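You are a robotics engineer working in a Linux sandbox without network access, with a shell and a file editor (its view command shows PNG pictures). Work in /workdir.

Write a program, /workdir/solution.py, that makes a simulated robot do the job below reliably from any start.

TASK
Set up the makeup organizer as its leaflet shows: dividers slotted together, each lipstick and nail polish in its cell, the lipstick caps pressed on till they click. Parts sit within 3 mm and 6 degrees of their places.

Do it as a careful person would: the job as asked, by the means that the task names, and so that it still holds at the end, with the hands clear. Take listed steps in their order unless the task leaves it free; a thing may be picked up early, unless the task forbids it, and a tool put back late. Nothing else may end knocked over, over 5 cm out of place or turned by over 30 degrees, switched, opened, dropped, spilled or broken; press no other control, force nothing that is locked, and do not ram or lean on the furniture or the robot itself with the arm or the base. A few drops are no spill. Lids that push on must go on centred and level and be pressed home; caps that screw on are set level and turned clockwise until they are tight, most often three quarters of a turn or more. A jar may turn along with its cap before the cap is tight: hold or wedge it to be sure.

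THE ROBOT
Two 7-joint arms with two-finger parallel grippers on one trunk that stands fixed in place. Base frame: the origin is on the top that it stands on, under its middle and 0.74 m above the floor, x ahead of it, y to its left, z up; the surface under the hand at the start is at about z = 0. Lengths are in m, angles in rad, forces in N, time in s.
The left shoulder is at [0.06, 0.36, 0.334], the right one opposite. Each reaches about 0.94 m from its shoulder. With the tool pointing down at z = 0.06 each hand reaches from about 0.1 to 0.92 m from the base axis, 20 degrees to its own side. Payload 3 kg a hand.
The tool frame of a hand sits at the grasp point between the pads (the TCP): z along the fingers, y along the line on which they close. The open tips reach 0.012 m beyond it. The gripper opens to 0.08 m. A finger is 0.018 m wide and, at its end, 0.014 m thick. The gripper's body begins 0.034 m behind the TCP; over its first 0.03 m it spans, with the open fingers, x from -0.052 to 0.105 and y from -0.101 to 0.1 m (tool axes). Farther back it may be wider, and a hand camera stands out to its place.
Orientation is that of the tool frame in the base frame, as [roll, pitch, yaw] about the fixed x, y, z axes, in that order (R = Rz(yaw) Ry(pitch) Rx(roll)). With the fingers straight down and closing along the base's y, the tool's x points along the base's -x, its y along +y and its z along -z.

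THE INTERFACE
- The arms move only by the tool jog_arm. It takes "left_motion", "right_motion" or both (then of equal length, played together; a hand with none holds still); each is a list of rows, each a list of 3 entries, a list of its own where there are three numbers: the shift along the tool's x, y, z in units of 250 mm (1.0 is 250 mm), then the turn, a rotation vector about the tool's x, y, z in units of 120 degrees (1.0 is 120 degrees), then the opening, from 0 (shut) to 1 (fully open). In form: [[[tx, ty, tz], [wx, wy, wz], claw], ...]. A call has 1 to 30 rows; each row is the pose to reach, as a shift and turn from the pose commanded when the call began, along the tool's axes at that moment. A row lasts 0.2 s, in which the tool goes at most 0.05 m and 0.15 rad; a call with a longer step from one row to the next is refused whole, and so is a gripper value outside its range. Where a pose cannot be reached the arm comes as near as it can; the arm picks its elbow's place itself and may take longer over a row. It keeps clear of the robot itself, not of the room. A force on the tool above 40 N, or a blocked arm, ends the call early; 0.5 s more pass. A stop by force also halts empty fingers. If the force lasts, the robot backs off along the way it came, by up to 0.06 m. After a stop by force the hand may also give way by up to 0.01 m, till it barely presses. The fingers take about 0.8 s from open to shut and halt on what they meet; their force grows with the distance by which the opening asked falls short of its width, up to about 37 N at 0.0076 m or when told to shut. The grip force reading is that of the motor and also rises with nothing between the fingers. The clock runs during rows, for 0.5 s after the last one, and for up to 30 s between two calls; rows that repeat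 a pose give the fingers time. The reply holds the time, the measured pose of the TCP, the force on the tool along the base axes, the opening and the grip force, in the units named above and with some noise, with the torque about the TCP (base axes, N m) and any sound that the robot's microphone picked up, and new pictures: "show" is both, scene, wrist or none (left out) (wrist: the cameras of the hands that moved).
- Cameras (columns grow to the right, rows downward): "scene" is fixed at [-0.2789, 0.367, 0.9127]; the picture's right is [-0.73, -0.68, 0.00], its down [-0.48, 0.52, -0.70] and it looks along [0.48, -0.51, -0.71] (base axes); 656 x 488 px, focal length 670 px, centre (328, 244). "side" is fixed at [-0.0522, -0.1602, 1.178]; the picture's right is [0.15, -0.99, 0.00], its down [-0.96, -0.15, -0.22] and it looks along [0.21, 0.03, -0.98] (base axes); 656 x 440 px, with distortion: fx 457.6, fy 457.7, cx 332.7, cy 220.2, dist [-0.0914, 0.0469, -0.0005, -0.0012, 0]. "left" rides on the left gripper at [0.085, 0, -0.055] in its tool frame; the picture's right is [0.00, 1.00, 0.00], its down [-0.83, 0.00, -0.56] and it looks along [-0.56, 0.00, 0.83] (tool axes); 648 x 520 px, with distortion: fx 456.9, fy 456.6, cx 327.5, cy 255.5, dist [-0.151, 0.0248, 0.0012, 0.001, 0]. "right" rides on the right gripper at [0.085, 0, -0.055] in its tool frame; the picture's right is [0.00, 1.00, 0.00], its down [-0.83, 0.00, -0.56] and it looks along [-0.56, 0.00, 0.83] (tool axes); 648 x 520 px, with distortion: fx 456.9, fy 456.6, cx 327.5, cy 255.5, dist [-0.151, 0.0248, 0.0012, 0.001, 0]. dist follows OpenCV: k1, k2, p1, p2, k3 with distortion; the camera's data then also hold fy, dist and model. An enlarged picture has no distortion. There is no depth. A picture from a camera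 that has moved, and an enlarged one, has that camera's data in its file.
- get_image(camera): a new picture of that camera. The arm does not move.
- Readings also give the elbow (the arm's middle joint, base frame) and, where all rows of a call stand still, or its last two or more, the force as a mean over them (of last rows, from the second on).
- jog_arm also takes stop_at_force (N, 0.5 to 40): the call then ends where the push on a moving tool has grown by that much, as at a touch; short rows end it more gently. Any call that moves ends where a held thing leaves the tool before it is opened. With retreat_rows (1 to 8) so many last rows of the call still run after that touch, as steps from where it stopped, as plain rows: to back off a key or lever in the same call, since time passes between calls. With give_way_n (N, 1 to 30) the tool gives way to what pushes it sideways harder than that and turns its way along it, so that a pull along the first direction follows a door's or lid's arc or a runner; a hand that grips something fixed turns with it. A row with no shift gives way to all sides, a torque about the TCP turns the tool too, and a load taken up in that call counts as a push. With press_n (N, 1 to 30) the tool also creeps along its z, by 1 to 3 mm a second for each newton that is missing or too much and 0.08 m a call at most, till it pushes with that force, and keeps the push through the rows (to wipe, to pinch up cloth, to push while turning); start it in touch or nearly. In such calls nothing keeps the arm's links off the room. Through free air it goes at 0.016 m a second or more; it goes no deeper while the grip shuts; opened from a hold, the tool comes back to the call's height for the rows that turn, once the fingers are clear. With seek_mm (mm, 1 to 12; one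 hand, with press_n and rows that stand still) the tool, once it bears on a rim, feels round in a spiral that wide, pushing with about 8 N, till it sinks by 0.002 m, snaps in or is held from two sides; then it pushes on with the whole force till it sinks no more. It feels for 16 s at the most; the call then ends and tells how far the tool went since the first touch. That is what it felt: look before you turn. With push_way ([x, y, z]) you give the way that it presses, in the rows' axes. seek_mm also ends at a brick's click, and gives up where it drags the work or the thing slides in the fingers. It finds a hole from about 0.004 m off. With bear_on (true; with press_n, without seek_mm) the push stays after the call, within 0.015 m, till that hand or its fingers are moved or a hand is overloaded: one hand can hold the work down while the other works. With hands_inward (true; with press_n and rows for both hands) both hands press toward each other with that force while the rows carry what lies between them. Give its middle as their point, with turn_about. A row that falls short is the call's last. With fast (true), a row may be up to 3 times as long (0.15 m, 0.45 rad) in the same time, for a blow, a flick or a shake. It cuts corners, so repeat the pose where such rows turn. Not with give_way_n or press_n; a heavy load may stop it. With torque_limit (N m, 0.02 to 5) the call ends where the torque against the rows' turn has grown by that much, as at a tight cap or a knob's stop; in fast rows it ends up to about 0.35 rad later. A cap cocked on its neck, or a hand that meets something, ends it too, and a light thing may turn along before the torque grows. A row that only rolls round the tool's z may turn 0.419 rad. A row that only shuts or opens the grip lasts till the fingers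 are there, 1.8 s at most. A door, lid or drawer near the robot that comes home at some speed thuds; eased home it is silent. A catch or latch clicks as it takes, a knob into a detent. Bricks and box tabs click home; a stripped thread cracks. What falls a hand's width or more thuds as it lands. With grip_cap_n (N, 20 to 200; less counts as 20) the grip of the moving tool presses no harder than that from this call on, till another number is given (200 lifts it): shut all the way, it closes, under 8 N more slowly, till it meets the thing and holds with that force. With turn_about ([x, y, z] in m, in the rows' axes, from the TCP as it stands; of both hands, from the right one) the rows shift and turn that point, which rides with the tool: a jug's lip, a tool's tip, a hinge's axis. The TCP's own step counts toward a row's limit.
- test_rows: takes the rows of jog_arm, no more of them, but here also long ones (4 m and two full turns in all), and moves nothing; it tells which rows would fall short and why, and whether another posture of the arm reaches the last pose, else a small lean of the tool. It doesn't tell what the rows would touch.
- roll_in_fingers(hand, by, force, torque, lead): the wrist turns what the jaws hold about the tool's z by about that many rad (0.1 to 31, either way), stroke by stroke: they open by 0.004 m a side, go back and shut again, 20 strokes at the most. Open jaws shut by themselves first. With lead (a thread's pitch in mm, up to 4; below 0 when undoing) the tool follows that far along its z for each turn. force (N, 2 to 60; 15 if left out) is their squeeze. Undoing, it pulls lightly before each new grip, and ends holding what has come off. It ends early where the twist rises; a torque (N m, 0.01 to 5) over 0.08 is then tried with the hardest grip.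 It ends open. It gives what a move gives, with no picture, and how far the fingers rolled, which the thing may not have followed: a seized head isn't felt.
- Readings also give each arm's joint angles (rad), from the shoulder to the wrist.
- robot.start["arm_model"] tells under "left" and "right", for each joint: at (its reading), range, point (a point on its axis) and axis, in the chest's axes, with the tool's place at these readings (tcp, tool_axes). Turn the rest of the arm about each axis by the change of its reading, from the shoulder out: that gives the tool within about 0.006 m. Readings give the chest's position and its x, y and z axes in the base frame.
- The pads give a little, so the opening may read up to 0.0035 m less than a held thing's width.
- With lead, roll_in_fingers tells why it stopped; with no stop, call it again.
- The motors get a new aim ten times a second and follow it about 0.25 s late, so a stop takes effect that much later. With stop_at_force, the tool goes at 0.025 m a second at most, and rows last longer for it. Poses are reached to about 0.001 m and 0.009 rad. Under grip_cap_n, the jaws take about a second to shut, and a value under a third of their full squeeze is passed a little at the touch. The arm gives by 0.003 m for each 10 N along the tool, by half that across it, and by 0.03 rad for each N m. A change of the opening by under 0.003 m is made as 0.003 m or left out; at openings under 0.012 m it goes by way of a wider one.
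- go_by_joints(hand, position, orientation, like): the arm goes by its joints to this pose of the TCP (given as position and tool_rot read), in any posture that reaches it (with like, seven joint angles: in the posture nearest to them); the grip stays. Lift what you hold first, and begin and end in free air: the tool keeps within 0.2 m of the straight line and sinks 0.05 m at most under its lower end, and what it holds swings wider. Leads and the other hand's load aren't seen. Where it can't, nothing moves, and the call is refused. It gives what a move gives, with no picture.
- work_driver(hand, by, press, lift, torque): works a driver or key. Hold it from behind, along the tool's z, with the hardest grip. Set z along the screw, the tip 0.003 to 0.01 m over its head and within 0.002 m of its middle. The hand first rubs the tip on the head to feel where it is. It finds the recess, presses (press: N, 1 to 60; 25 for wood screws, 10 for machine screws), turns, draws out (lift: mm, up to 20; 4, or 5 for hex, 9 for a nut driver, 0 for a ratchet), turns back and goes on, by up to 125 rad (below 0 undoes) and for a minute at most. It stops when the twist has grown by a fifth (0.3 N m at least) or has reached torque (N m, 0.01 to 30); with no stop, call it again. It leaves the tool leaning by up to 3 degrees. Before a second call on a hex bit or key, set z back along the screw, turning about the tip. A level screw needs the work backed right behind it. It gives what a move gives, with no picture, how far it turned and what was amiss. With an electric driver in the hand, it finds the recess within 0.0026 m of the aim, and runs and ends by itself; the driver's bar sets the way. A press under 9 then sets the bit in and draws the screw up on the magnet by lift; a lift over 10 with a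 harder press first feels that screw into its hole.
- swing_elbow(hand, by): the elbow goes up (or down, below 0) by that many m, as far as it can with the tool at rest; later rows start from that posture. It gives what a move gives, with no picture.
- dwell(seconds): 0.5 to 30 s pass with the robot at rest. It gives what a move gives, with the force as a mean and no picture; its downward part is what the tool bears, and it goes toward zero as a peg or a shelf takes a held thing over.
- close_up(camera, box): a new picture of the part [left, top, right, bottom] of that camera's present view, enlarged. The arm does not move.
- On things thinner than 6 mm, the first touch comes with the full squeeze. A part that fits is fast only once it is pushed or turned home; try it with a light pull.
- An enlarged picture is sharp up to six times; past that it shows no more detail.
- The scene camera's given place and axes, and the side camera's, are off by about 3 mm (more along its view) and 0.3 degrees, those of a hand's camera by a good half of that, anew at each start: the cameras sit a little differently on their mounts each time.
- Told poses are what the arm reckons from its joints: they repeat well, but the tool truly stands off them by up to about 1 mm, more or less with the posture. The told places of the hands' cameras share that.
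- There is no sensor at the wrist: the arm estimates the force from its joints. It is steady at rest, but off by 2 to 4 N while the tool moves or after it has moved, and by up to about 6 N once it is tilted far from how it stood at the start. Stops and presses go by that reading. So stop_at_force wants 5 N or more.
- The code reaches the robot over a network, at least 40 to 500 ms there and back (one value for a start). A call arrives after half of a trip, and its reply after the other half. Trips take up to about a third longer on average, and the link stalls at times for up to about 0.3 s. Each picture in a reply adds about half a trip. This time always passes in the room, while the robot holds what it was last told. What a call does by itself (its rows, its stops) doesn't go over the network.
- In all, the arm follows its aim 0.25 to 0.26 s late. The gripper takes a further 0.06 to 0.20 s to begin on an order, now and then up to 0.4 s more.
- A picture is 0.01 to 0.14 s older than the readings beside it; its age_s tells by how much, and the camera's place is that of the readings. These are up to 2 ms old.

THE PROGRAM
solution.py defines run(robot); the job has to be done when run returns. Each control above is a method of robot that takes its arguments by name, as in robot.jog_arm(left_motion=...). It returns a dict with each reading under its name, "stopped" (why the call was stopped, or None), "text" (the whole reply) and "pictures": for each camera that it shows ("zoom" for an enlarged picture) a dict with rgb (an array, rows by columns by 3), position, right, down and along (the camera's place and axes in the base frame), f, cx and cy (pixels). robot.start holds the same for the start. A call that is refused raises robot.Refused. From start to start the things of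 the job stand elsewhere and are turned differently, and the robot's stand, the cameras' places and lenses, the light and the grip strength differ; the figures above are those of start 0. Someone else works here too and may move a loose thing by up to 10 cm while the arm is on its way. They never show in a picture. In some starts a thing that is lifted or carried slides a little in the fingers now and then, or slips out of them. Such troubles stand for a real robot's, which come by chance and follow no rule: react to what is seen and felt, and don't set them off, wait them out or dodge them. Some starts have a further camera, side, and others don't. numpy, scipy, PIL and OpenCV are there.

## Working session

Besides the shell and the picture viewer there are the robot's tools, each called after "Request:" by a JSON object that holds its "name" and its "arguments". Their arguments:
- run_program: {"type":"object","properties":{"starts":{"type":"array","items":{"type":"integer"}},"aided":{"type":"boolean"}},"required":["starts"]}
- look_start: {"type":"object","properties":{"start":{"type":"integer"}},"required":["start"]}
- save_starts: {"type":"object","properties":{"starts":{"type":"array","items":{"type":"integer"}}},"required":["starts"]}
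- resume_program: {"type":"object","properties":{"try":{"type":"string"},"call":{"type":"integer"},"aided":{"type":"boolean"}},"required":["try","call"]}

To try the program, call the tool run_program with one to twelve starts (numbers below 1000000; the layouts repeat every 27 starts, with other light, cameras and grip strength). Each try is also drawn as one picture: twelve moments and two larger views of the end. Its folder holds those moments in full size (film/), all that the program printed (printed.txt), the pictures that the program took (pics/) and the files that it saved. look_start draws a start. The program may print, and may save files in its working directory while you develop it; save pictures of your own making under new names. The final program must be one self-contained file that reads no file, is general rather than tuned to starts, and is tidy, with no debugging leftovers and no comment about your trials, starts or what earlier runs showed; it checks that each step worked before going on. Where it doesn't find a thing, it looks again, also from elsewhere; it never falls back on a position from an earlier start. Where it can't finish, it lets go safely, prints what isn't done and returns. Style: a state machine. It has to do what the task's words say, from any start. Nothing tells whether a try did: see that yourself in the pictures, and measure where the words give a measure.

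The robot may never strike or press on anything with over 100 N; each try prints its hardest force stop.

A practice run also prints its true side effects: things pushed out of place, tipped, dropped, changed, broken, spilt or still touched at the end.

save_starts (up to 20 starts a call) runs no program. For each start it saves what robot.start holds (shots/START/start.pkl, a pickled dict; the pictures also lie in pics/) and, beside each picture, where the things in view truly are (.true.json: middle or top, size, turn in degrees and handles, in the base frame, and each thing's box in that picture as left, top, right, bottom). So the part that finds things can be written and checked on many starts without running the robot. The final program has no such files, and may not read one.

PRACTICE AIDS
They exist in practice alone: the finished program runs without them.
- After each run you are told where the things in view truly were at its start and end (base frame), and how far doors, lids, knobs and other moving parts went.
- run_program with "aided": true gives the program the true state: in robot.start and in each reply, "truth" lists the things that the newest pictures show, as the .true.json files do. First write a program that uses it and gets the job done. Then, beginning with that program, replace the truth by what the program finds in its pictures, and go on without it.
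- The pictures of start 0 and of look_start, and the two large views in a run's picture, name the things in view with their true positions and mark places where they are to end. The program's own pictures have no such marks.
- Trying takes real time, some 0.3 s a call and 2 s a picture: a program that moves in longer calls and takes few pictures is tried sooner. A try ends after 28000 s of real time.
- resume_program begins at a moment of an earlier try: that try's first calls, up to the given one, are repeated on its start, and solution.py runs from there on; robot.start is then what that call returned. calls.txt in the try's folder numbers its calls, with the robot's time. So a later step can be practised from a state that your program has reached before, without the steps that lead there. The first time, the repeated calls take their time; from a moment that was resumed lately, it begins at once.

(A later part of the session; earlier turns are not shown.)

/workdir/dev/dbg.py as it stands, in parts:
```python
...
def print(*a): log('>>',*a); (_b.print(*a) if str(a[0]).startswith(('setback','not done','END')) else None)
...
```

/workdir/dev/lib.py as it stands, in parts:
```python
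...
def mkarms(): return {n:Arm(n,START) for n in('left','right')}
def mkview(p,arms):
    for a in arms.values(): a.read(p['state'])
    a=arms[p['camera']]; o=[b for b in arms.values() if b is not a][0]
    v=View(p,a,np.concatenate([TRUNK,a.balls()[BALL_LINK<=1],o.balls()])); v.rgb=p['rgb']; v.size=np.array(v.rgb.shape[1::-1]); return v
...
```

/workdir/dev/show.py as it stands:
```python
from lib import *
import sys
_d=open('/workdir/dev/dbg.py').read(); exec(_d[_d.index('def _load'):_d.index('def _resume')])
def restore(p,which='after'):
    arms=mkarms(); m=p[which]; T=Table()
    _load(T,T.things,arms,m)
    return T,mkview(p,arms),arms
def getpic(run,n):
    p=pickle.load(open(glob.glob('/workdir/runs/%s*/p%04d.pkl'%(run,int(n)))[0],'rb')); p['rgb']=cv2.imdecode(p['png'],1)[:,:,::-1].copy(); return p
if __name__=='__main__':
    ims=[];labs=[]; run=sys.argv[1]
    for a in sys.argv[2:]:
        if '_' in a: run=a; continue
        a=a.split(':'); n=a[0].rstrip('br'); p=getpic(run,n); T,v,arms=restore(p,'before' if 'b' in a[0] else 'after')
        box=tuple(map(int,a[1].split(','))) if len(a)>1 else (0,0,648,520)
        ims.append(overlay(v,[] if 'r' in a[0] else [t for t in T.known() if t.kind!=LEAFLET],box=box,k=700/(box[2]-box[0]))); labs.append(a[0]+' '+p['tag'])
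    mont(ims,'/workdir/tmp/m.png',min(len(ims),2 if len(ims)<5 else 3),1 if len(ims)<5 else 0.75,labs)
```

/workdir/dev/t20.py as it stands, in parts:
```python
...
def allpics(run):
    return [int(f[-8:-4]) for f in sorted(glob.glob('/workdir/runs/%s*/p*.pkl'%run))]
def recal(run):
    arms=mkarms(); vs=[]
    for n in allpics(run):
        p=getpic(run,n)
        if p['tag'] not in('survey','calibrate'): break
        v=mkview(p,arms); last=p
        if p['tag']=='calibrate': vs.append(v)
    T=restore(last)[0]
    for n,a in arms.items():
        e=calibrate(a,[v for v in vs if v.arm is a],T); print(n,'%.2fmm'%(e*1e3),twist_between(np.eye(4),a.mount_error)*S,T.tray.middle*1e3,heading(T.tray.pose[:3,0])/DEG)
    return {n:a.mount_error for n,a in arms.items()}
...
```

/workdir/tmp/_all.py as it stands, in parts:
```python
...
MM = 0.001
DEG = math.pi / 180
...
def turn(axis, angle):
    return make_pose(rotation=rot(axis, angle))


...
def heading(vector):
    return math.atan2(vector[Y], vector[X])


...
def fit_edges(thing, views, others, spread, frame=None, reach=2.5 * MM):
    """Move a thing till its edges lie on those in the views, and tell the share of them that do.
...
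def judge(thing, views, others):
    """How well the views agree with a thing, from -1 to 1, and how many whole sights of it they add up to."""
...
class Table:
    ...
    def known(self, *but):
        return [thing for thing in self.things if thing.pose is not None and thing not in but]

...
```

Request:
{"name": "run_program", "arguments": {"starts": [4,5,6,7,8,9], "aided": true}}

```text
start 4: the program ran to its end; ended at 937 s after 492 calls; force stops 0; side effects: mk cap2 is still touched; picture: runs/014_start4/film.png
truly, at the start (base frame, m): makeup organizer middle [0.385, -0.09, 0.017], turned 40.0 degrees; long divider middle [0.362, 0.104, 0.022], turned -115.0 degrees; short divider middle [0.326, 0.121, 0.022], turned -115.0 degrees; short divider middle [0.29, 0.138, 0.022], turned -115.0 degrees; short divider middle [0.253, 0.155, 0.022], turned -115.0 degrees; red lipstick middle [0.398, -0.319, 0.033], turned -154.0 degrees; red nail polish middle [0.496, -0.369, 0.036], turned -161.0 degrees; pink lipstick middle [0.146, 0.026, 0.033], turned 172.0 degrees; pink nail polish middle [0.193, -0.165, 0.036], turned -112.0 degrees; orange lipstick middle [0.296, -0.243, 0.033], turned -162.0 degrees; orange nail polish middle [0.312, -0.331, 0.036], turned -47.0 degrees; purple lipstick middle [0.513, -0.527, 0.033], turned 45.0 degrees; purple nail polish middle [0.377, -0.223, 0.036], turned 164.0 degrees; lipstick cap middle [0.24, -0.475, 0.012], turned -10.0 degrees; lipstick cap middle [0.244, -0.047, 0.012], turned -14.0 degrees; lipstick cap middle [0.459, -0.496, 0.012], turned 103.0 degrees
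truly, at the end (base frame, m): makeup organizer middle [0.393, -0.101, 0.017], turned 45.0 degrees; long divider middle [0.396, -0.103, 0.024], turned 45.0 degrees; short divider middle [0.421, -0.073, 0.024], turned 136.0 degrees; short divider middle [0.364, -0.129, 0.024], turned 135.0 degrees; short divider middle [0.393, -0.101, 0.024], turned 135.0 degrees; red lipstick middle [0.365, -0.158, 0.043], turned -33.0 degrees; red nail polish middle [0.496, -0.369, 0.036], turned -161.0 degrees; pink lipstick middle [0.394, -0.128, 0.043], turned 67.0 degrees; pink nail polish middle [0.193, -0.165, 0.036], turned -112.0 degrees; orange lipstick middle [0.422, -0.1, 0.043], turned -27.0 degrees; orange nail polish middle [0.312, -0.331, 0.036], turned -47.0 degrees; purple lipstick middle [0.448, -0.074, 0.043], turned 75.0 degrees; purple nail polish middle [0.377, -0.223, 0.036], turned 164.0 degrees; lipstick cap middle [0.394, -0.128, 0.063], turned 71.0 degrees; lipstick cap middle [0.244, -0.047, 0.012], turned -14.0 degrees; lipstick cap middle [0.423, -0.098, 0.085], turned 75.0 degrees
setback: the short divider did not go in
setback: the short divider did not go in
setback: the short divider did not go in
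setback: the short divider did not go in
setback: the lipstick cap did not go in
setback: the lipstick cap did not go in
END stopped by dev hook
END t=936 real=1091 setbacks=6

start 5: the program ran to its end; ended at 305 s after 181 calls; force stops 0; side effects: mk long is still touched; picture: runs/014_start5/film.png
truly, at the start (base frame, m): makeup organizer middle [0.322, -0.127, 0.017], turned -85.0 degrees; long divider middle [0.376, 0.137, 0.022], turned -109.0 degrees; short divider middle [0.339, 0.15, 0.022], turned -109.0 degrees; short divider middle [0.301, 0.163, 0.022], turned -109.0 degrees; short divider middle [0.263, 0.176, 0.022], turned -109.0 degrees; red lipstick middle [0.197, -0.313, 0.033], turned -64.0 degrees; red nail polish middle [0.365, -0.416, 0.036], turned 146.0 degrees; pink lipstick middle [0.343, -0.264, 0.033], turned 93.0 degrees; pink nail polish middle [0.281, -0.37, 0.036], turned 97.0 degrees; orange lipstick middle [0.292, -0.279, 0.033], turned 97.0 degrees; orange nail polish middle [0.316, -0.474, 0.036], turned -19.0 degrees; purple lipstick middle [0.126, -0.073, 0.033], turned -126.0 degrees; purple nail polish middle [0.423, -0.483, 0.036], turned 58.0 degrees; lipstick cap middle [0.42, 0.015, 0.012], turned 54.0 degrees; lipstick cap middle [0.195, -0.15, 0.012], turned 89.0 degrees; lipstick cap middle [0.413, -0.238, 0.012], turned 127.0 degrees
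truly, at the end (base frame, m): makeup organizer middle [0.322, -0.127, 0.017], turned -85.0 degrees; long divider middle [0.325, -0.125, 0.048], turned 94.0 degrees; short divider middle [0.339, 0.15, 0.022], turned -109.0 degrees; short divider middle [0.301, 0.163, 0.022], turned -109.0 degrees; short divider middle [0.264, 0.176, 0.022], turned -109.0 degrees; red lipstick middle [0.197, -0.313, 0.033], turned -64.0 degrees; red nail polish middle [0.365, -0.416, 0.036], turned 146.0 degrees; pink lipstick middle [0.343, -0.264, 0.033], turned 93.0 degrees; pink nail polish middle [0.281, -0.37, 0.036], turned 97.0 degrees; orange lipstick middle [0.292, -0.279, 0.033], turned 97.0 degrees; orange nail polish middle [0.316, -0.474, 0.036], turned -19.0 degrees; purple lipstick middle [0.126, -0.073, 0.033], turned -126.0 degrees; purple nail polish middle [0.423, -0.483, 0.036], turned 58.0 degrees; lipstick cap middle [0.42, 0.015, 0.012], turned 54.0 degrees; lipstick cap middle [0.195, -0.15, 0.012], turned 89.0 degrees; lipstick cap middle [0.413, -0.238, 0.012], turned 127.0 degrees
setback: the long divider did not go in
setback: the long divider did not go in
setback: the long divider did not go in
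setback: the long divider did not go in
setback: the long divider did not go in
setback: the long divider did not go in
END stopped by dev hook
END t=305 real=339 setbacks=6

start 6: the program ran to its end; ended at 308 s after 182 calls; force stops 0; side effects: mk long is still touched; picture: runs/014_start6/film.png
truly, at the start (base frame, m): makeup organizer middle [0.364, -0.065, 0.017], turned -83.0 degrees; long divider middle [0.456, 0.097, 0.022], turned -91.0 degrees; short divider middle [0.416, 0.098, 0.022], turned -91.0 degrees; short divider middle [0.376, 0.098, 0.022], turned -91.0 degrees; short divider middle [0.336, 0.099, 0.022], turned -91.0 degrees; red lipstick middle [0.148, -0.481, 0.033], turned 47.0 degrees; red nail polish middle [0.327, -0.273, 0.036], turned -64.0 degrees; pink lipstick middle [0.261, 0.043, 0.033], turned 77.0 degrees; pink nail polish middle [0.41, -0.442, 0.036], turned -79.0 degrees; orange lipstick middle [0.394, -0.514, 0.033], turned -35.0 degrees; orange nail polish middle [0.2, -0.121, 0.036], turned 27.0 degrees; purple lipstick middle [0.33, -0.195, 0.033], turned -40.0 degrees; purple nail polish middle [0.271, -0.503, 0.036], turned -78.0 degrees; lipstick cap middle [0.203, -0.465, 0.012], turned -68.0 degrees; lipstick cap middle [0.403, -0.375, 0.012], turned 150.0 degrees; lipstick cap middle [0.252, -0.298, 0.012], turned 147.0 degrees
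truly, at the end (base frame, m): makeup organizer middle [0.364, -0.065, 0.017], turned -83.0 degrees; long divider middle [0.369, -0.067, 0.047], turned -83.0 degrees; short divider middle [0.416, 0.098, 0.022], turned -91.0 degrees; short divider middle [0.376, 0.098, 0.022], turned -91.0 degrees; short divider middle [0.336, 0.099, 0.022], turned -91.0 degrees; red lipstick middle [0.148, -0.481, 0.033], turned 47.0 degrees; red nail polish middle [0.327, -0.273, 0.036], turned -64.0 degrees; pink lipstick middle [0.261, 0.043, 0.033], turned 77.0 degrees; pink nail polish middle [0.41, -0.442, 0.036], turned -79.0 degrees; orange lipstick middle [0.394, -0.514, 0.033], turned -35.0 degrees; orange nail polish middle [0.2, -0.121, 0.036], turned 27.0 degrees; purple lipstick middle [0.33, -0.195, 0.033], turned -40.0 degrees; purple nail polish middle [0.271, -0.503, 0.036], turned -78.0 degrees; lipstick cap middle [0.203, -0.465, 0.012], turned -68.0 degrees; lipstick cap middle [0.403, -0.375, 0.012], turned 150.0 degrees; lipstick cap middle [0.252, -0.298, 0.012], turned 147.0 degrees
setback: the long divider did not go in
setback: the long divider did not go in
setback: the long divider did not go in
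setback: the long divider did not go in
setback: the long divider did not go in
setback: the long divider did not go in
END stopped by dev hook
END t=308 real=345 setbacks=6

start 7: the program ran to its end; ended at 823 s after 428 calls; force stops 0; side effects: mk cap3 is still touched; picture: runs/014_start7/film.png
truly, at the start (base frame, m): makeup organizer middle [0.317, -0.011, 0.017], turned 178.0 degrees; long divider middle [0.388, 0.14, 0.022], turned -113.0 degrees; short divider middle [0.352, 0.156, 0.022], turned -113.0 degrees; short divider middle [0.315, 0.171, 0.022], turned -113.0 degrees; short divider middle [0.278, 0.187, 0.022], turned -113.0 degrees; red lipstick middle [0.398, -0.319, 0.033], turned 140.0 degrees; red nail polish middle [0.386, -0.444, 0.036], turned -109.0 degrees; pink lipstick middle [0.233, -0.167, 0.033], turned 152.0 degrees; pink nail polish middle [0.238, -0.48, 0.036], turned -5.0 degrees; orange lipstick middle [0.178, -0.202, 0.033], turned -28.0 degrees; orange nail polish middle [0.357, -0.105, 0.036], turned -75.0 degrees; purple lipstick middle [0.294, -0.339, 0.033], turned -125.0 degrees; purple nail polish middle [0.365, -0.232, 0.036], turned 38.0 degrees; lipstick cap middle [0.311, 0.069, 0.012], turned 161.0 degrees; lipstick cap middle [0.336, -0.531, 0.012], turned -63.0 degrees; lipstick cap middle [0.266, -0.106, 0.012], turned 132.0 degrees
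truly, at the end (base frame, m): makeup organizer middle [0.316, -0.015, 0.017], turned 178.0 degrees; long divider middle [0.316, -0.012, 0.024], turned 178.0 degrees; short divider middle [0.356, -0.017, 0.024], turned -92.0 degrees; short divider middle [0.316, -0.016, 0.024], turned -92.0 degrees; short divider middle [0.276, -0.014, 0.024], turned -93.0 degrees; red lipstick middle [0.377, 0.003, 0.043], turned 91.0 degrees; red nail polish middle [0.386, -0.444, 0.036], turned -109.0 degrees; pink lipstick middle [0.337, 0.004, 0.043], turned 105.0 degrees; pink nail polish middle [0.238, -0.48, 0.036], turned -5.0 degrees; orange lipstick middle [0.298, 0.006, 0.043], turned -150.0 degrees; orange nail polish middle [0.357, -0.105, 0.036], turned -75.0 degrees; purple lipstick middle [0.258, 0.006, 0.043], turned 126.0 degrees; purple nail polish middle [0.365, -0.232, 0.036], turned 38.0 degrees; lipstick cap middle [0.311, 0.069, 0.012], turned 161.0 degrees; lipstick cap middle [0.336, -0.531, 0.012], turned -63.0 degrees; lipstick cap middle [0.266, -0.106, 0.012], turned 132.0 degrees
setback: the lipstick cap did not go in
setback: the lipstick cap did not go in
setback: the lipstick cap did not go in
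setback: the lipstick cap did not go in
setback: the lipstick cap did not go in
setback: the lipstick cap did not go in
END stopped by dev hook
END t=823 real=932 setbacks=6

start 8: the program ran to its end; ended at 1142 s after 516 calls; force stops 0; side effects: mk cap0 is still touched; picture: runs/014_start8/film.png
truly, at the start (base frame, m): makeup organizer middle [0.283, 0.03, 0.017], turned -86.0 degrees; long divider middle [0.419, 0.204, 0.022], turned -82.0 degrees; short divider middle [0.379, 0.199, 0.022], turned -82.0 degrees; short divider middle [0.34, 0.193, 0.022], turned -82.0 degrees; short divider middle [0.3, 0.187, 0.022], turned -82.0 degrees; red lipstick middle [0.269, -0.342, 0.033], turned -158.0 degrees; red nail polish middle [0.458, 0.054, 0.036], turned -58.0 degrees; pink lipstick middle [0.459, -0.055, 0.033], turned 87.0 degrees; pink nail polish middle [0.257, -0.16, 0.036], turned -97.0 degrees; orange lipstick middle [0.21, -0.325, 0.033], turned -20.0 degrees; orange nail polish middle [0.387, -0.241, 0.036], turned -76.0 degrees; purple lipstick middle [0.392, 0.071, 0.033], turned 91.0 degrees; purple nail polish middle [0.355, -0.332, 0.036], turned -39.0 degrees; lipstick cap middle [0.209, -0.105, 0.012], turned 94.0 degrees; lipstick cap middle [0.386, -0.004, 0.012], turned -147.0 degrees; lipstick cap middle [0.361, -0.43, 0.012], turned 114.0 degrees
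truly, at the end (base frame, m): makeup organizer middle [0.281, 0.032, 0.017], turned -86.0 degrees; long divider middle [0.277, 0.032, 0.024], turned -86.0 degrees; short divider middle [0.281, 0.032, 0.024], turned 4.0 degrees; short divider middle [0.284, -0.008, 0.024], turned 3.0 degrees; short divider middle [0.278, 0.071, 0.024], turned 3.0 degrees; red lipstick middle [0.259, 0.089, 0.043], turned 116.0 degrees; red nail polish middle [0.458, 0.054, 0.036], turned -58.0 degrees; pink lipstick middle [0.259, 0.05, 0.043], turned -30.0 degrees; pink nail polish middle [0.257, -0.16, 0.036], turned -97.0 degrees; orange lipstick middle [0.264, 0.009, 0.043], turned -137.0 degrees; orange nail polish middle [0.387, -0.241, 0.036], turned -76.0 degrees; purple lipstick middle [0.265, -0.031, 0.043], turned -160.0 degrees; purple nail polish middle [0.355, -0.332, 0.036], turned -39.0 degrees; lipstick cap middle [0.272, 0.324, 0.182], turned -178.0 degrees; lipstick cap middle [0.259, 0.089, 0.063], turned 33.0 degrees; lipstick cap middle [0.361, -0.43, 0.012], turned 114.0 degrees
setback: the left arm found no way
setback: the fingers did not close on the red lipstick
setback: the fingers did not close on the red lipstick
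setback: the right arm found no way
setback: the right arm found no way
setback: the right arm found no way
END stopped by dev hook
END t=1138 real=1260 setbacks=6

start 9: the program ran to its end; ended at 893 s after 434 calls; force stops 0; side effects: mk cap0 is still touched; picture: runs/014_start9/film.png
truly, at the start (base frame, m): makeup organizer middle [0.288, -0.089, 0.017], turned 48.0 degrees; long divider middle [0.38, 0.177, 0.022], turned -60.0 degrees; short divider middle [0.345, 0.158, 0.022], turned -60.0 degrees; short divider middle [0.31, 0.138, 0.022], turned -60.0 degrees; short divider middle [0.276, 0.118, 0.022], turned -60.0 degrees; red lipstick middle [0.529, -0.388, 0.033], turned -83.0 degrees; red nail polish middle [0.45, -0.038, 0.036], turned -5.0 degrees; pink lipstick middle [0.46, -0.12, 0.033], turned 175.0 degrees; pink nail polish middle [0.352, -0.317, 0.036], turned -147.0 degrees; orange lipstick middle [0.328, -0.573, 0.033], turned -131.0 degrees; orange nail polish middle [0.353, -0.427, 0.036], turned 9.0 degrees; purple lipstick middle [0.248, -0.38, 0.033], turned 143.0 degrees; purple nail polish middle [0.144, -0.138, 0.036], turned 114.0 degrees; lipstick cap middle [0.233, -0.545, 0.012], turned -163.0 degrees; lipstick cap middle [0.295, -0.431, 0.012], turned 173.0 degrees; lipstick cap middle [0.226, -0.302, 0.012], turned -168.0 degrees
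truly, at the end (base frame, m): makeup organizer middle [0.29, -0.09, 0.017], turned 49.0 degrees; long divider middle [0.293, -0.093, 0.024], turned 50.0 degrees; short divider middle [0.29, -0.09, 0.024], turned 139.0 degrees; short divider middle [0.265, -0.121, 0.024], turned 139.0 degrees; short divider middle [0.316, -0.059, 0.024], turned 139.0 degrees; red lipstick middle [0.267, -0.149, 0.043], turned 71.0 degrees; red nail polish middle [0.45, -0.038, 0.036], turned -5.0 degrees; pink lipstick middle [0.292, -0.119, 0.043], turned 30.0 degrees; pink nail polish middle [0.352, -0.317, 0.036], turned -147.0 degrees; orange lipstick middle [0.319, -0.089, 0.043], turned -81.0 degrees; orange nail polish middle [0.353, -0.427, 0.036], turned 9.0 degrees; purple lipstick middle [0.343, -0.058, 0.043], turned 177.0 degrees; purple nail polish middle [0.144, -0.138, 0.036], turned 114.0 degrees; lipstick cap middle [0.268, -0.15, 0.158], turned -41.0 degrees; lipstick cap middle [0.295, -0.431, 0.012], turned 173.0 degrees; lipstick cap middle [0.226, -0.302, 0.012], turned -168.0 degrees
setback: the lipstick cap did not go in
setback: the lipstick cap did not go in
setback: the lipstick cap did not go in
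setback: the lipstick cap did not go in
setback: the red lipstick is not where it was
END crash AP_SEAT)), seat[:3, :3])
                     ~~~~~^^^^^^^^^^^^^^^^^^^^^^^^^^^^^^^^^^^^^^
  File "solution.py", line 56, in apply
    return np.asarray(points, float) @ pose[:3, :3].T + pose[:3, 3]
                                       ~~~~^^^^^^^^
TypeError: 'NoneType' object is not subscriptable

END t=892 real=975 setbacks=5
```

```bash
cd /workdir/dev; for s in 5 6; do L=../runs/014_start$s/log.txt; sed -n '1,/RECOVER/p' $L | grep -v "picture\|CHOOSE\|SURVEY\|CALIB" | sed 's/the force on the tool changed by as much as was asked; the commanded.*//; s/^ *//' | cut -c1-130 | grep -v "gap 22\|gap 13"; done
```

```text
cal right 7 0.50 [-1.2 -1.0 2.0](0.03 -0.01 -0.29)
cal left 7 0.57 [1.3 1.6 -0.6](0.02 -0.33 -0.88)
APPROACH #75 [116s] long divider left tilt 0
fit rack s=0.89 d[1.7 -2.8 2.5](0.6)
fit long divider s=0.74 d[0.3 0.3 -0.6](-0.2) vs truth [1.2 -0.2 -0.1] tilt 0/0
fit rack s=0.89 d[0.0 -0.0 -0.0](-0.0)
fit rack s=0.82 d[0.2 -0.6 0.2](0.1)
fit long divider s=0.68 d[-0.0 0.1 -0.0](0.1) vs truth [1.5 -0.6 -0.1] tilt 0/0
TAKE #82 [127s] 
#84 131.7 jog l p[384.0 155.2 35.9] F[0.6, -0.1, 1.3] gap 3.1/33 
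#85 134.6 jog l p[383.8 155.3 66.0] F[0.4, -0.7, 0.8] gap 3.1/32 
#86 136.0 jog l p[383.9 154.9 120.4] F[0.6, -0.6, 0.3] gap 3.1/33 
CARRY #86 [136s] 
held long divider s=0.71 [-0.3 1.6 0.1](0.27 -0.47 -0.51) vs truth [0.8 -0.9 0.5] tilt 1/0
INSERT #88 [140s] long divider left tilt 1
held long divider s=0.73 [-0.4 1.6 0.3](0.28 -0.61 -0.54) vs truth [1.9 -0.9 -0.0] tilt 1/1
fit tray s=0.68 d[0.1 -0.2 -0.1](-0.3) vs truth [-0.0 -0.0 -0.8] tilt 0/0
#90 142.5 jog l p[323.3 -105.9 123.0] F[0.6, -0.1, 0.0] gap 3.1/33 
#91 146.5 jog l p[322.6 -106.2 72.3] F[0.3, -0.1, 1.4] gap 3.1/33 
held long divider s=0.79 [-0.4 1.6 0.2](0.29 -0.59 -0.51) vs truth [2.0 -0.2 -0.1] tilt 0/1
fit tray s=0.62 d[0.8 -0.3 0.5](0.1) vs truth [0.8 -0.3 -0.3] tilt 0/0
#93 148.5 jog l p[323.6 -107.0 72.1] F[0.8, 0.0, 0.7] gap 3.1/33 
#94 151.8 jog l p[323.8 -107.2 62.0] F[1.8, -2.8, 4.4] gap 3.1/33 
#95 153.0 jog l p[323.8 -104.3 60.9] F[1.0, -2.3, 3.1] gap 3.1/33 
#96 154.4 jog l p[323.4 -104.2 60.8] F[0.9, -1.6, 0.7] gap 3.1/33 stopped in row 4 (left hand): 
>> inserted long divider left 22.0
>> setback: the long divider did not go in
RECOVER #96 [154s] 
cal right 7 0.69 [-2.1 0.2 -3.7](-0.01 -0.08 0.05)
cal left 7 0.66 [1.9 0.6 -4.2](0.03 -0.15 -0.63)
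APPROACH #73 [118s] long divider right tilt 0
fit rack s=0.84 d[0.5 -0.7 0.9](0.0)
fit long divider s=0.80 d[0.1 -0.4 -0.4](0.1) vs truth [-0.8 -0.7 -1.2] tilt 0/0
fit rack s=0.84 d[0.0 -0.0 0.0](0.0)
fit rack s=0.75 d[-0.3 0.6 -0.7](0.2)
fit long divider s=0.77 d[0.3 -0.3 0.1](-0.2) vs truth [-0.8 -0.2 -1.7] tilt 0/0
TAKE #86 [140s] 
#88 144.8 jog r p[455.3 76.9 34.4] F[-0.4, -1.2, 2.2] gap 3.3/32 
#89 147.7 jog r p[455.1 76.7 64.9] F[-1.0, -0.5, 2.6] gap 3.3/33 
#90 149.1 jog r p[454.9 76.8 119.5] F[-0.4, -0.5, 1.2] gap 3.3/32 
CARRY #90 [149s] 
held long divider s=0.78 [-0.5 0.1 -0.2](-0.12 -0.62 0.02) vs truth [-0.9 0.4 -1.1] tilt 1/0
INSERT #92 [152s] long divider right tilt 1
held long divider s=0.75 [-0.6 0.1 -0.1](-0.13 -0.61 0.01) vs truth [-0.2 0.5 -1.6] tilt 1/0
fit tray s=0.64 d[-0.7 -0.5 -1.1](-0.6) vs truth [-0.7 -0.1 -1.7] tilt 0/0
#94 153.9 jog r p[369.5 -84.4 123.0] F[0.3, -0.7, 1.9] gap 3.3/32 
#95 158.2 jog r p[369.8 -85.1 71.4] F[0.4, 0.0, 1.8] gap 3.3/32 
held long divider s=0.75 [-0.5 0.1 -0.2](-0.11 -0.64 0.00) vs truth [-0.6 0.2 -1.6] tilt 0/1
fit tray s=0.62 d[0.2 0.2 0.3](-0.0) vs truth [-0.5 0.1 -1.4] tilt 0/0
#97 160.3 jog r p[369.4 -85.1 70.4] F[0.4, -0.2, 2.5] gap 3.3/32 
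#98 163.3 jog r p[370.0 -84.4 60.4] F[-0.7, 0.1, 7.1] gap 3.3/32 
#99 164.8 jog r p[370.4 -87.2 60.2] F[-0.5, 1.3, 6.6] gap 3.3/32 
#100 166.4 jog r p[370.3 -86.9 59.4] F[-0.1, -0.4, 2.3] gap 3.3/32 stopped in row 4 (right hand): 
>> inserted long divider left 22.0
>> setback: the long divider did not go in
RECOVER #100 [166s] 
```

```bash
cd /workdir/dev && ./sm "014_start[4789]" 1800; cat > t22.py <<'EOF'
from t20 import *
for run in sys.argv[1:]:
    arms=mkarms(); vs=[]
    for n in allpics(run):
        p=getpic(run,n)
        if p['tag'] not in('survey','calibrate'): break
        v=mkview(p,arms); last=p
        if p['tag']=='calibrate': vs.append(v)
    T,_,A=restore(last)
    for n in arms: arms[n].mount_error=A[n].mount_error
    tr=T.tray; p0=tr.pose; O=T.known(tr); out=[]
    for f in (0,1):
        s=[];c=[]
        for v in vs[:7]:
            tr.pose=p0@turn(Z,f*math.pi); c.append(judge(tr,[v],O)[0]); s.append(fit_edges(tr,[v],O,np.repeat([5*MM,1*DEG],3)))
        out.append((np.array(s),np.array(c)))
    print(run,'%.0f'%(heading(p0[:3,0])/DEG),'edges',(out[0][0]-out[1][0]).round(2),'colour',(out[0][1]-out[1][1]).round(2))
EOF
python3 t22.py 014_start{4,5,6,7,8,9}
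```

```text
== 014_start4: |#76 long R0|in -0.9; #110 short R0|in -0.3; #136 short R0|in 21.3|!!short did not go in|in 11.2|!!short did not go in|in 20.9|!!short did not go in|SET_DOWN #188 [329s] short R0; #195 short R0|held short s=0.73 [-0.6 0.1 1.0](-0.00 -1.56 -0.05) [-1.8 0.0 -0.9] 1/0 SLIP|in 21.1|!!short did not go in|in -0.3; #235 short R0|in -0.5; #261 red lip L0|in 0.2; #292 pink lip R0|in 0.5; #322 orange lip L0|in 0.7; #352 purple lip R0|held purple lip s=0.67 [-0.2 0.1 2.4](-0.14 -0.70 -0.00) [0.3 0.5 -1.9] 1/0 SLIP|in -0.4; #383 lip cap R46|in 10.3|pr 0.7 True; #419 lip cap R46|in 9.7|pr -1.5 True; #455 lip cap R38|in 19.6|!!lip cap did not go in|held lip cap s=0.82 [1.1 -0.1 0.1](-0.02 -6.60 0.06) [-0.5 -0.5 -0.2] 7/0 SLIP|in 21.3|!!lip cap did not go in|END stopped by dev hook|END t=936 real=1091 setbacks=6|
== 014_start7: |#75 long R0|in -0.6; #106 short R0|in 0.4; #132 short R0|in -0.3; #158 short R0|in 0.3; #184 red lip L0|held red lip s=0.83 [1.0 -0.1 0.6](0.12 -1.58 0.01) [0.5 0.1 -0.2] 2/0 SLIP|in 0.8; #215 pink lip L0|in 0.2; #239 orange lip L12|in -0.3; #264 purple lip L12|in -0.5; #294 lip cap R38|held lip cap s=0.85 [0.8 0.3 0.8](0.06 -6.73 -0.14) [131.7 -35.4 84.0] 83/90 SLIP|in 30.6|!!lip cap did not go in|in 30.4|!!lip cap did not go in|in 30.6|!!lip cap did not go in|SET_DOWN #349 [674s] lip cap R45; #356 red lip L0|in 0.5; #383 lip cap R46|in 28.1|!!lip cap did not go in|in 28.1|!!lip cap did not go in|in 28.2|!!lip cap did not go in|END stopped by dev hook|END t=823 real=932 setbacks=6|
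== 014_start8: go_by_joints missed L[-0.217  0.017  1.487  2.426 -0.316  0.431 -0.187] [-0.472 -0.02   0.475  0.003  0.044 -0.009 -0.029] None; #84 long L0|in -1.3; #110 short L0|in -0.4; #136 short L0|go_by_joints missed L[ 0.952  0.008 -0.013  2.724 -0.003  0.412  0.998] [-0.322  0.001  0.32  -0.001 -0.009  0.     0.009] None|go_by_joints missed L[ 0.952  0.008 -0.013  2.724 -0.003  0.412  0.998] [-0.322  0.001  0.32  -0.001 -0.007  0.     0.007] None|go_by_joints missed L[ 0.952  0.008 -0.013  2.724 -0.003  0.412  0.998] [-0.322  0.001  0.32  -0.001 -0.007  0.     0.007] None|!!left arm found no way; #140 short R0|in 0.3; #170 short R0|in -0.2; #196 short R0|in 0.2; #223 short R0|in -0.1; #250 red lip L25|in -0.4; #284 pink lip R0|in 0.9; #313 orange lip L38|in 0.0; #345 purple lip L0|in -0.3; #371 lip cap R0|SET_DOWN #389 [824s] lip cap R0; #396 lip cap R38|in 10.0; #423 red lip R0|!!fingers did not close on the red lip; #436 red lip R0|!!fingers did not close on the red lip|pr 0.7 True; #457 lip cap L12|held lip cap s=0.90 [-0.7 -0.0 0.2](-0.01 1.53 0.09) [0.5 -0.5 0.2] 89/90 SLIP|SET_DOWN #477 [1076s] lip cap L11; #484 lip cap R46|REFUSED go_by_joints it found no way there; nothing moved|go_by_joints missed R[ 0.842  0.588  0.383  1.732  1.509  0.443 -0.516] [ 0.003  0.248  0.181 -0.156  0.8   -0.534  0.837] None|REFUSED go_by_joints it found no way there; nothing moved|go_by_joints missed R[ 0.842  0.588  0.383  1.732  1.509  0.443 -0.516] [ 0.003  0.248  0.181 -0.156  0.8   -0.534  0.837] None|REFUSED go_by_joints it found no way there; nothing moved|go_by_joints missed R[ 0.842  0.588  0.383  1.732  1.509  0.443 -0.516] [ 0.003  0.248  0.181 -0.156  0.8   -0.534  0.837] None|!!right arm found no way|REFUSED go_by_joints it found no way there; nothing moved|go_by_joints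 missed
== 014_start9: |#82 long R0|in -0.7; #116 short L0|in -0.2; #147 short L0|in -0.2; #173 short L0|in -0.3; #201 short R0|in -1.3; #233 red lip R25|in -0.4; #261 pink lip L0|in 1.2; #290 orange lip R12|in 0.0; #318 purple lip R46|in 0.4; #344 lip cap R46|in 30.1|!!lip cap did not go in|in 30.2|!!lip cap did not go in|in 29.6|!!lip cap did not go in|SET_DOWN #393 [810s] lip cap R46; #400 lip cap L38|in 29.5|!!lip cap did not go in|LOST red lip|!!red lip is not where it was|END crash AP_SEAT)), seat[:3, :3])|END t=892 real=975 setbacks=5|
014_start4 40 edges [0.04 0.03 0.04 0.07 0.05 0.05 0.04] colour [-0.01 -0.    0.    0.    0.02 -0.    0.  ]
014_start5 95 edges [-0.06 -0.06 -0.06 -0.04 -0.07 -0.06 -0.09] colour [-0.   -0.    0.    0.01 -0.01  0.    0.  ]
014_start6 97 edges [-0.04 -0.04 -0.05 -0.04 -0.07 -0.06 -0.1 ] colour [ 0.01 -0.   -0.    0.01 -0.01  0.   -0.  ]
014_start7 178 edges [0.07 0.04 0.05 0.08 0.05 0.06 0.05] colour [ 0.01  0.   -0.    0.02 -0.    0.    0.03]
014_start8 -86 edges [0.13 0.04 0.02 0.09 0.06 0.06 0.07] colour [ 0.01 -0.    0.01  0.    0.01  0.    0.04]
014_start9 48 edges [0.04 0.04 0.05 0.08 0.04 0.05 0.05] colour [ 0.   -0.   -0.    0.01 -0.    0.    0.02]
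```

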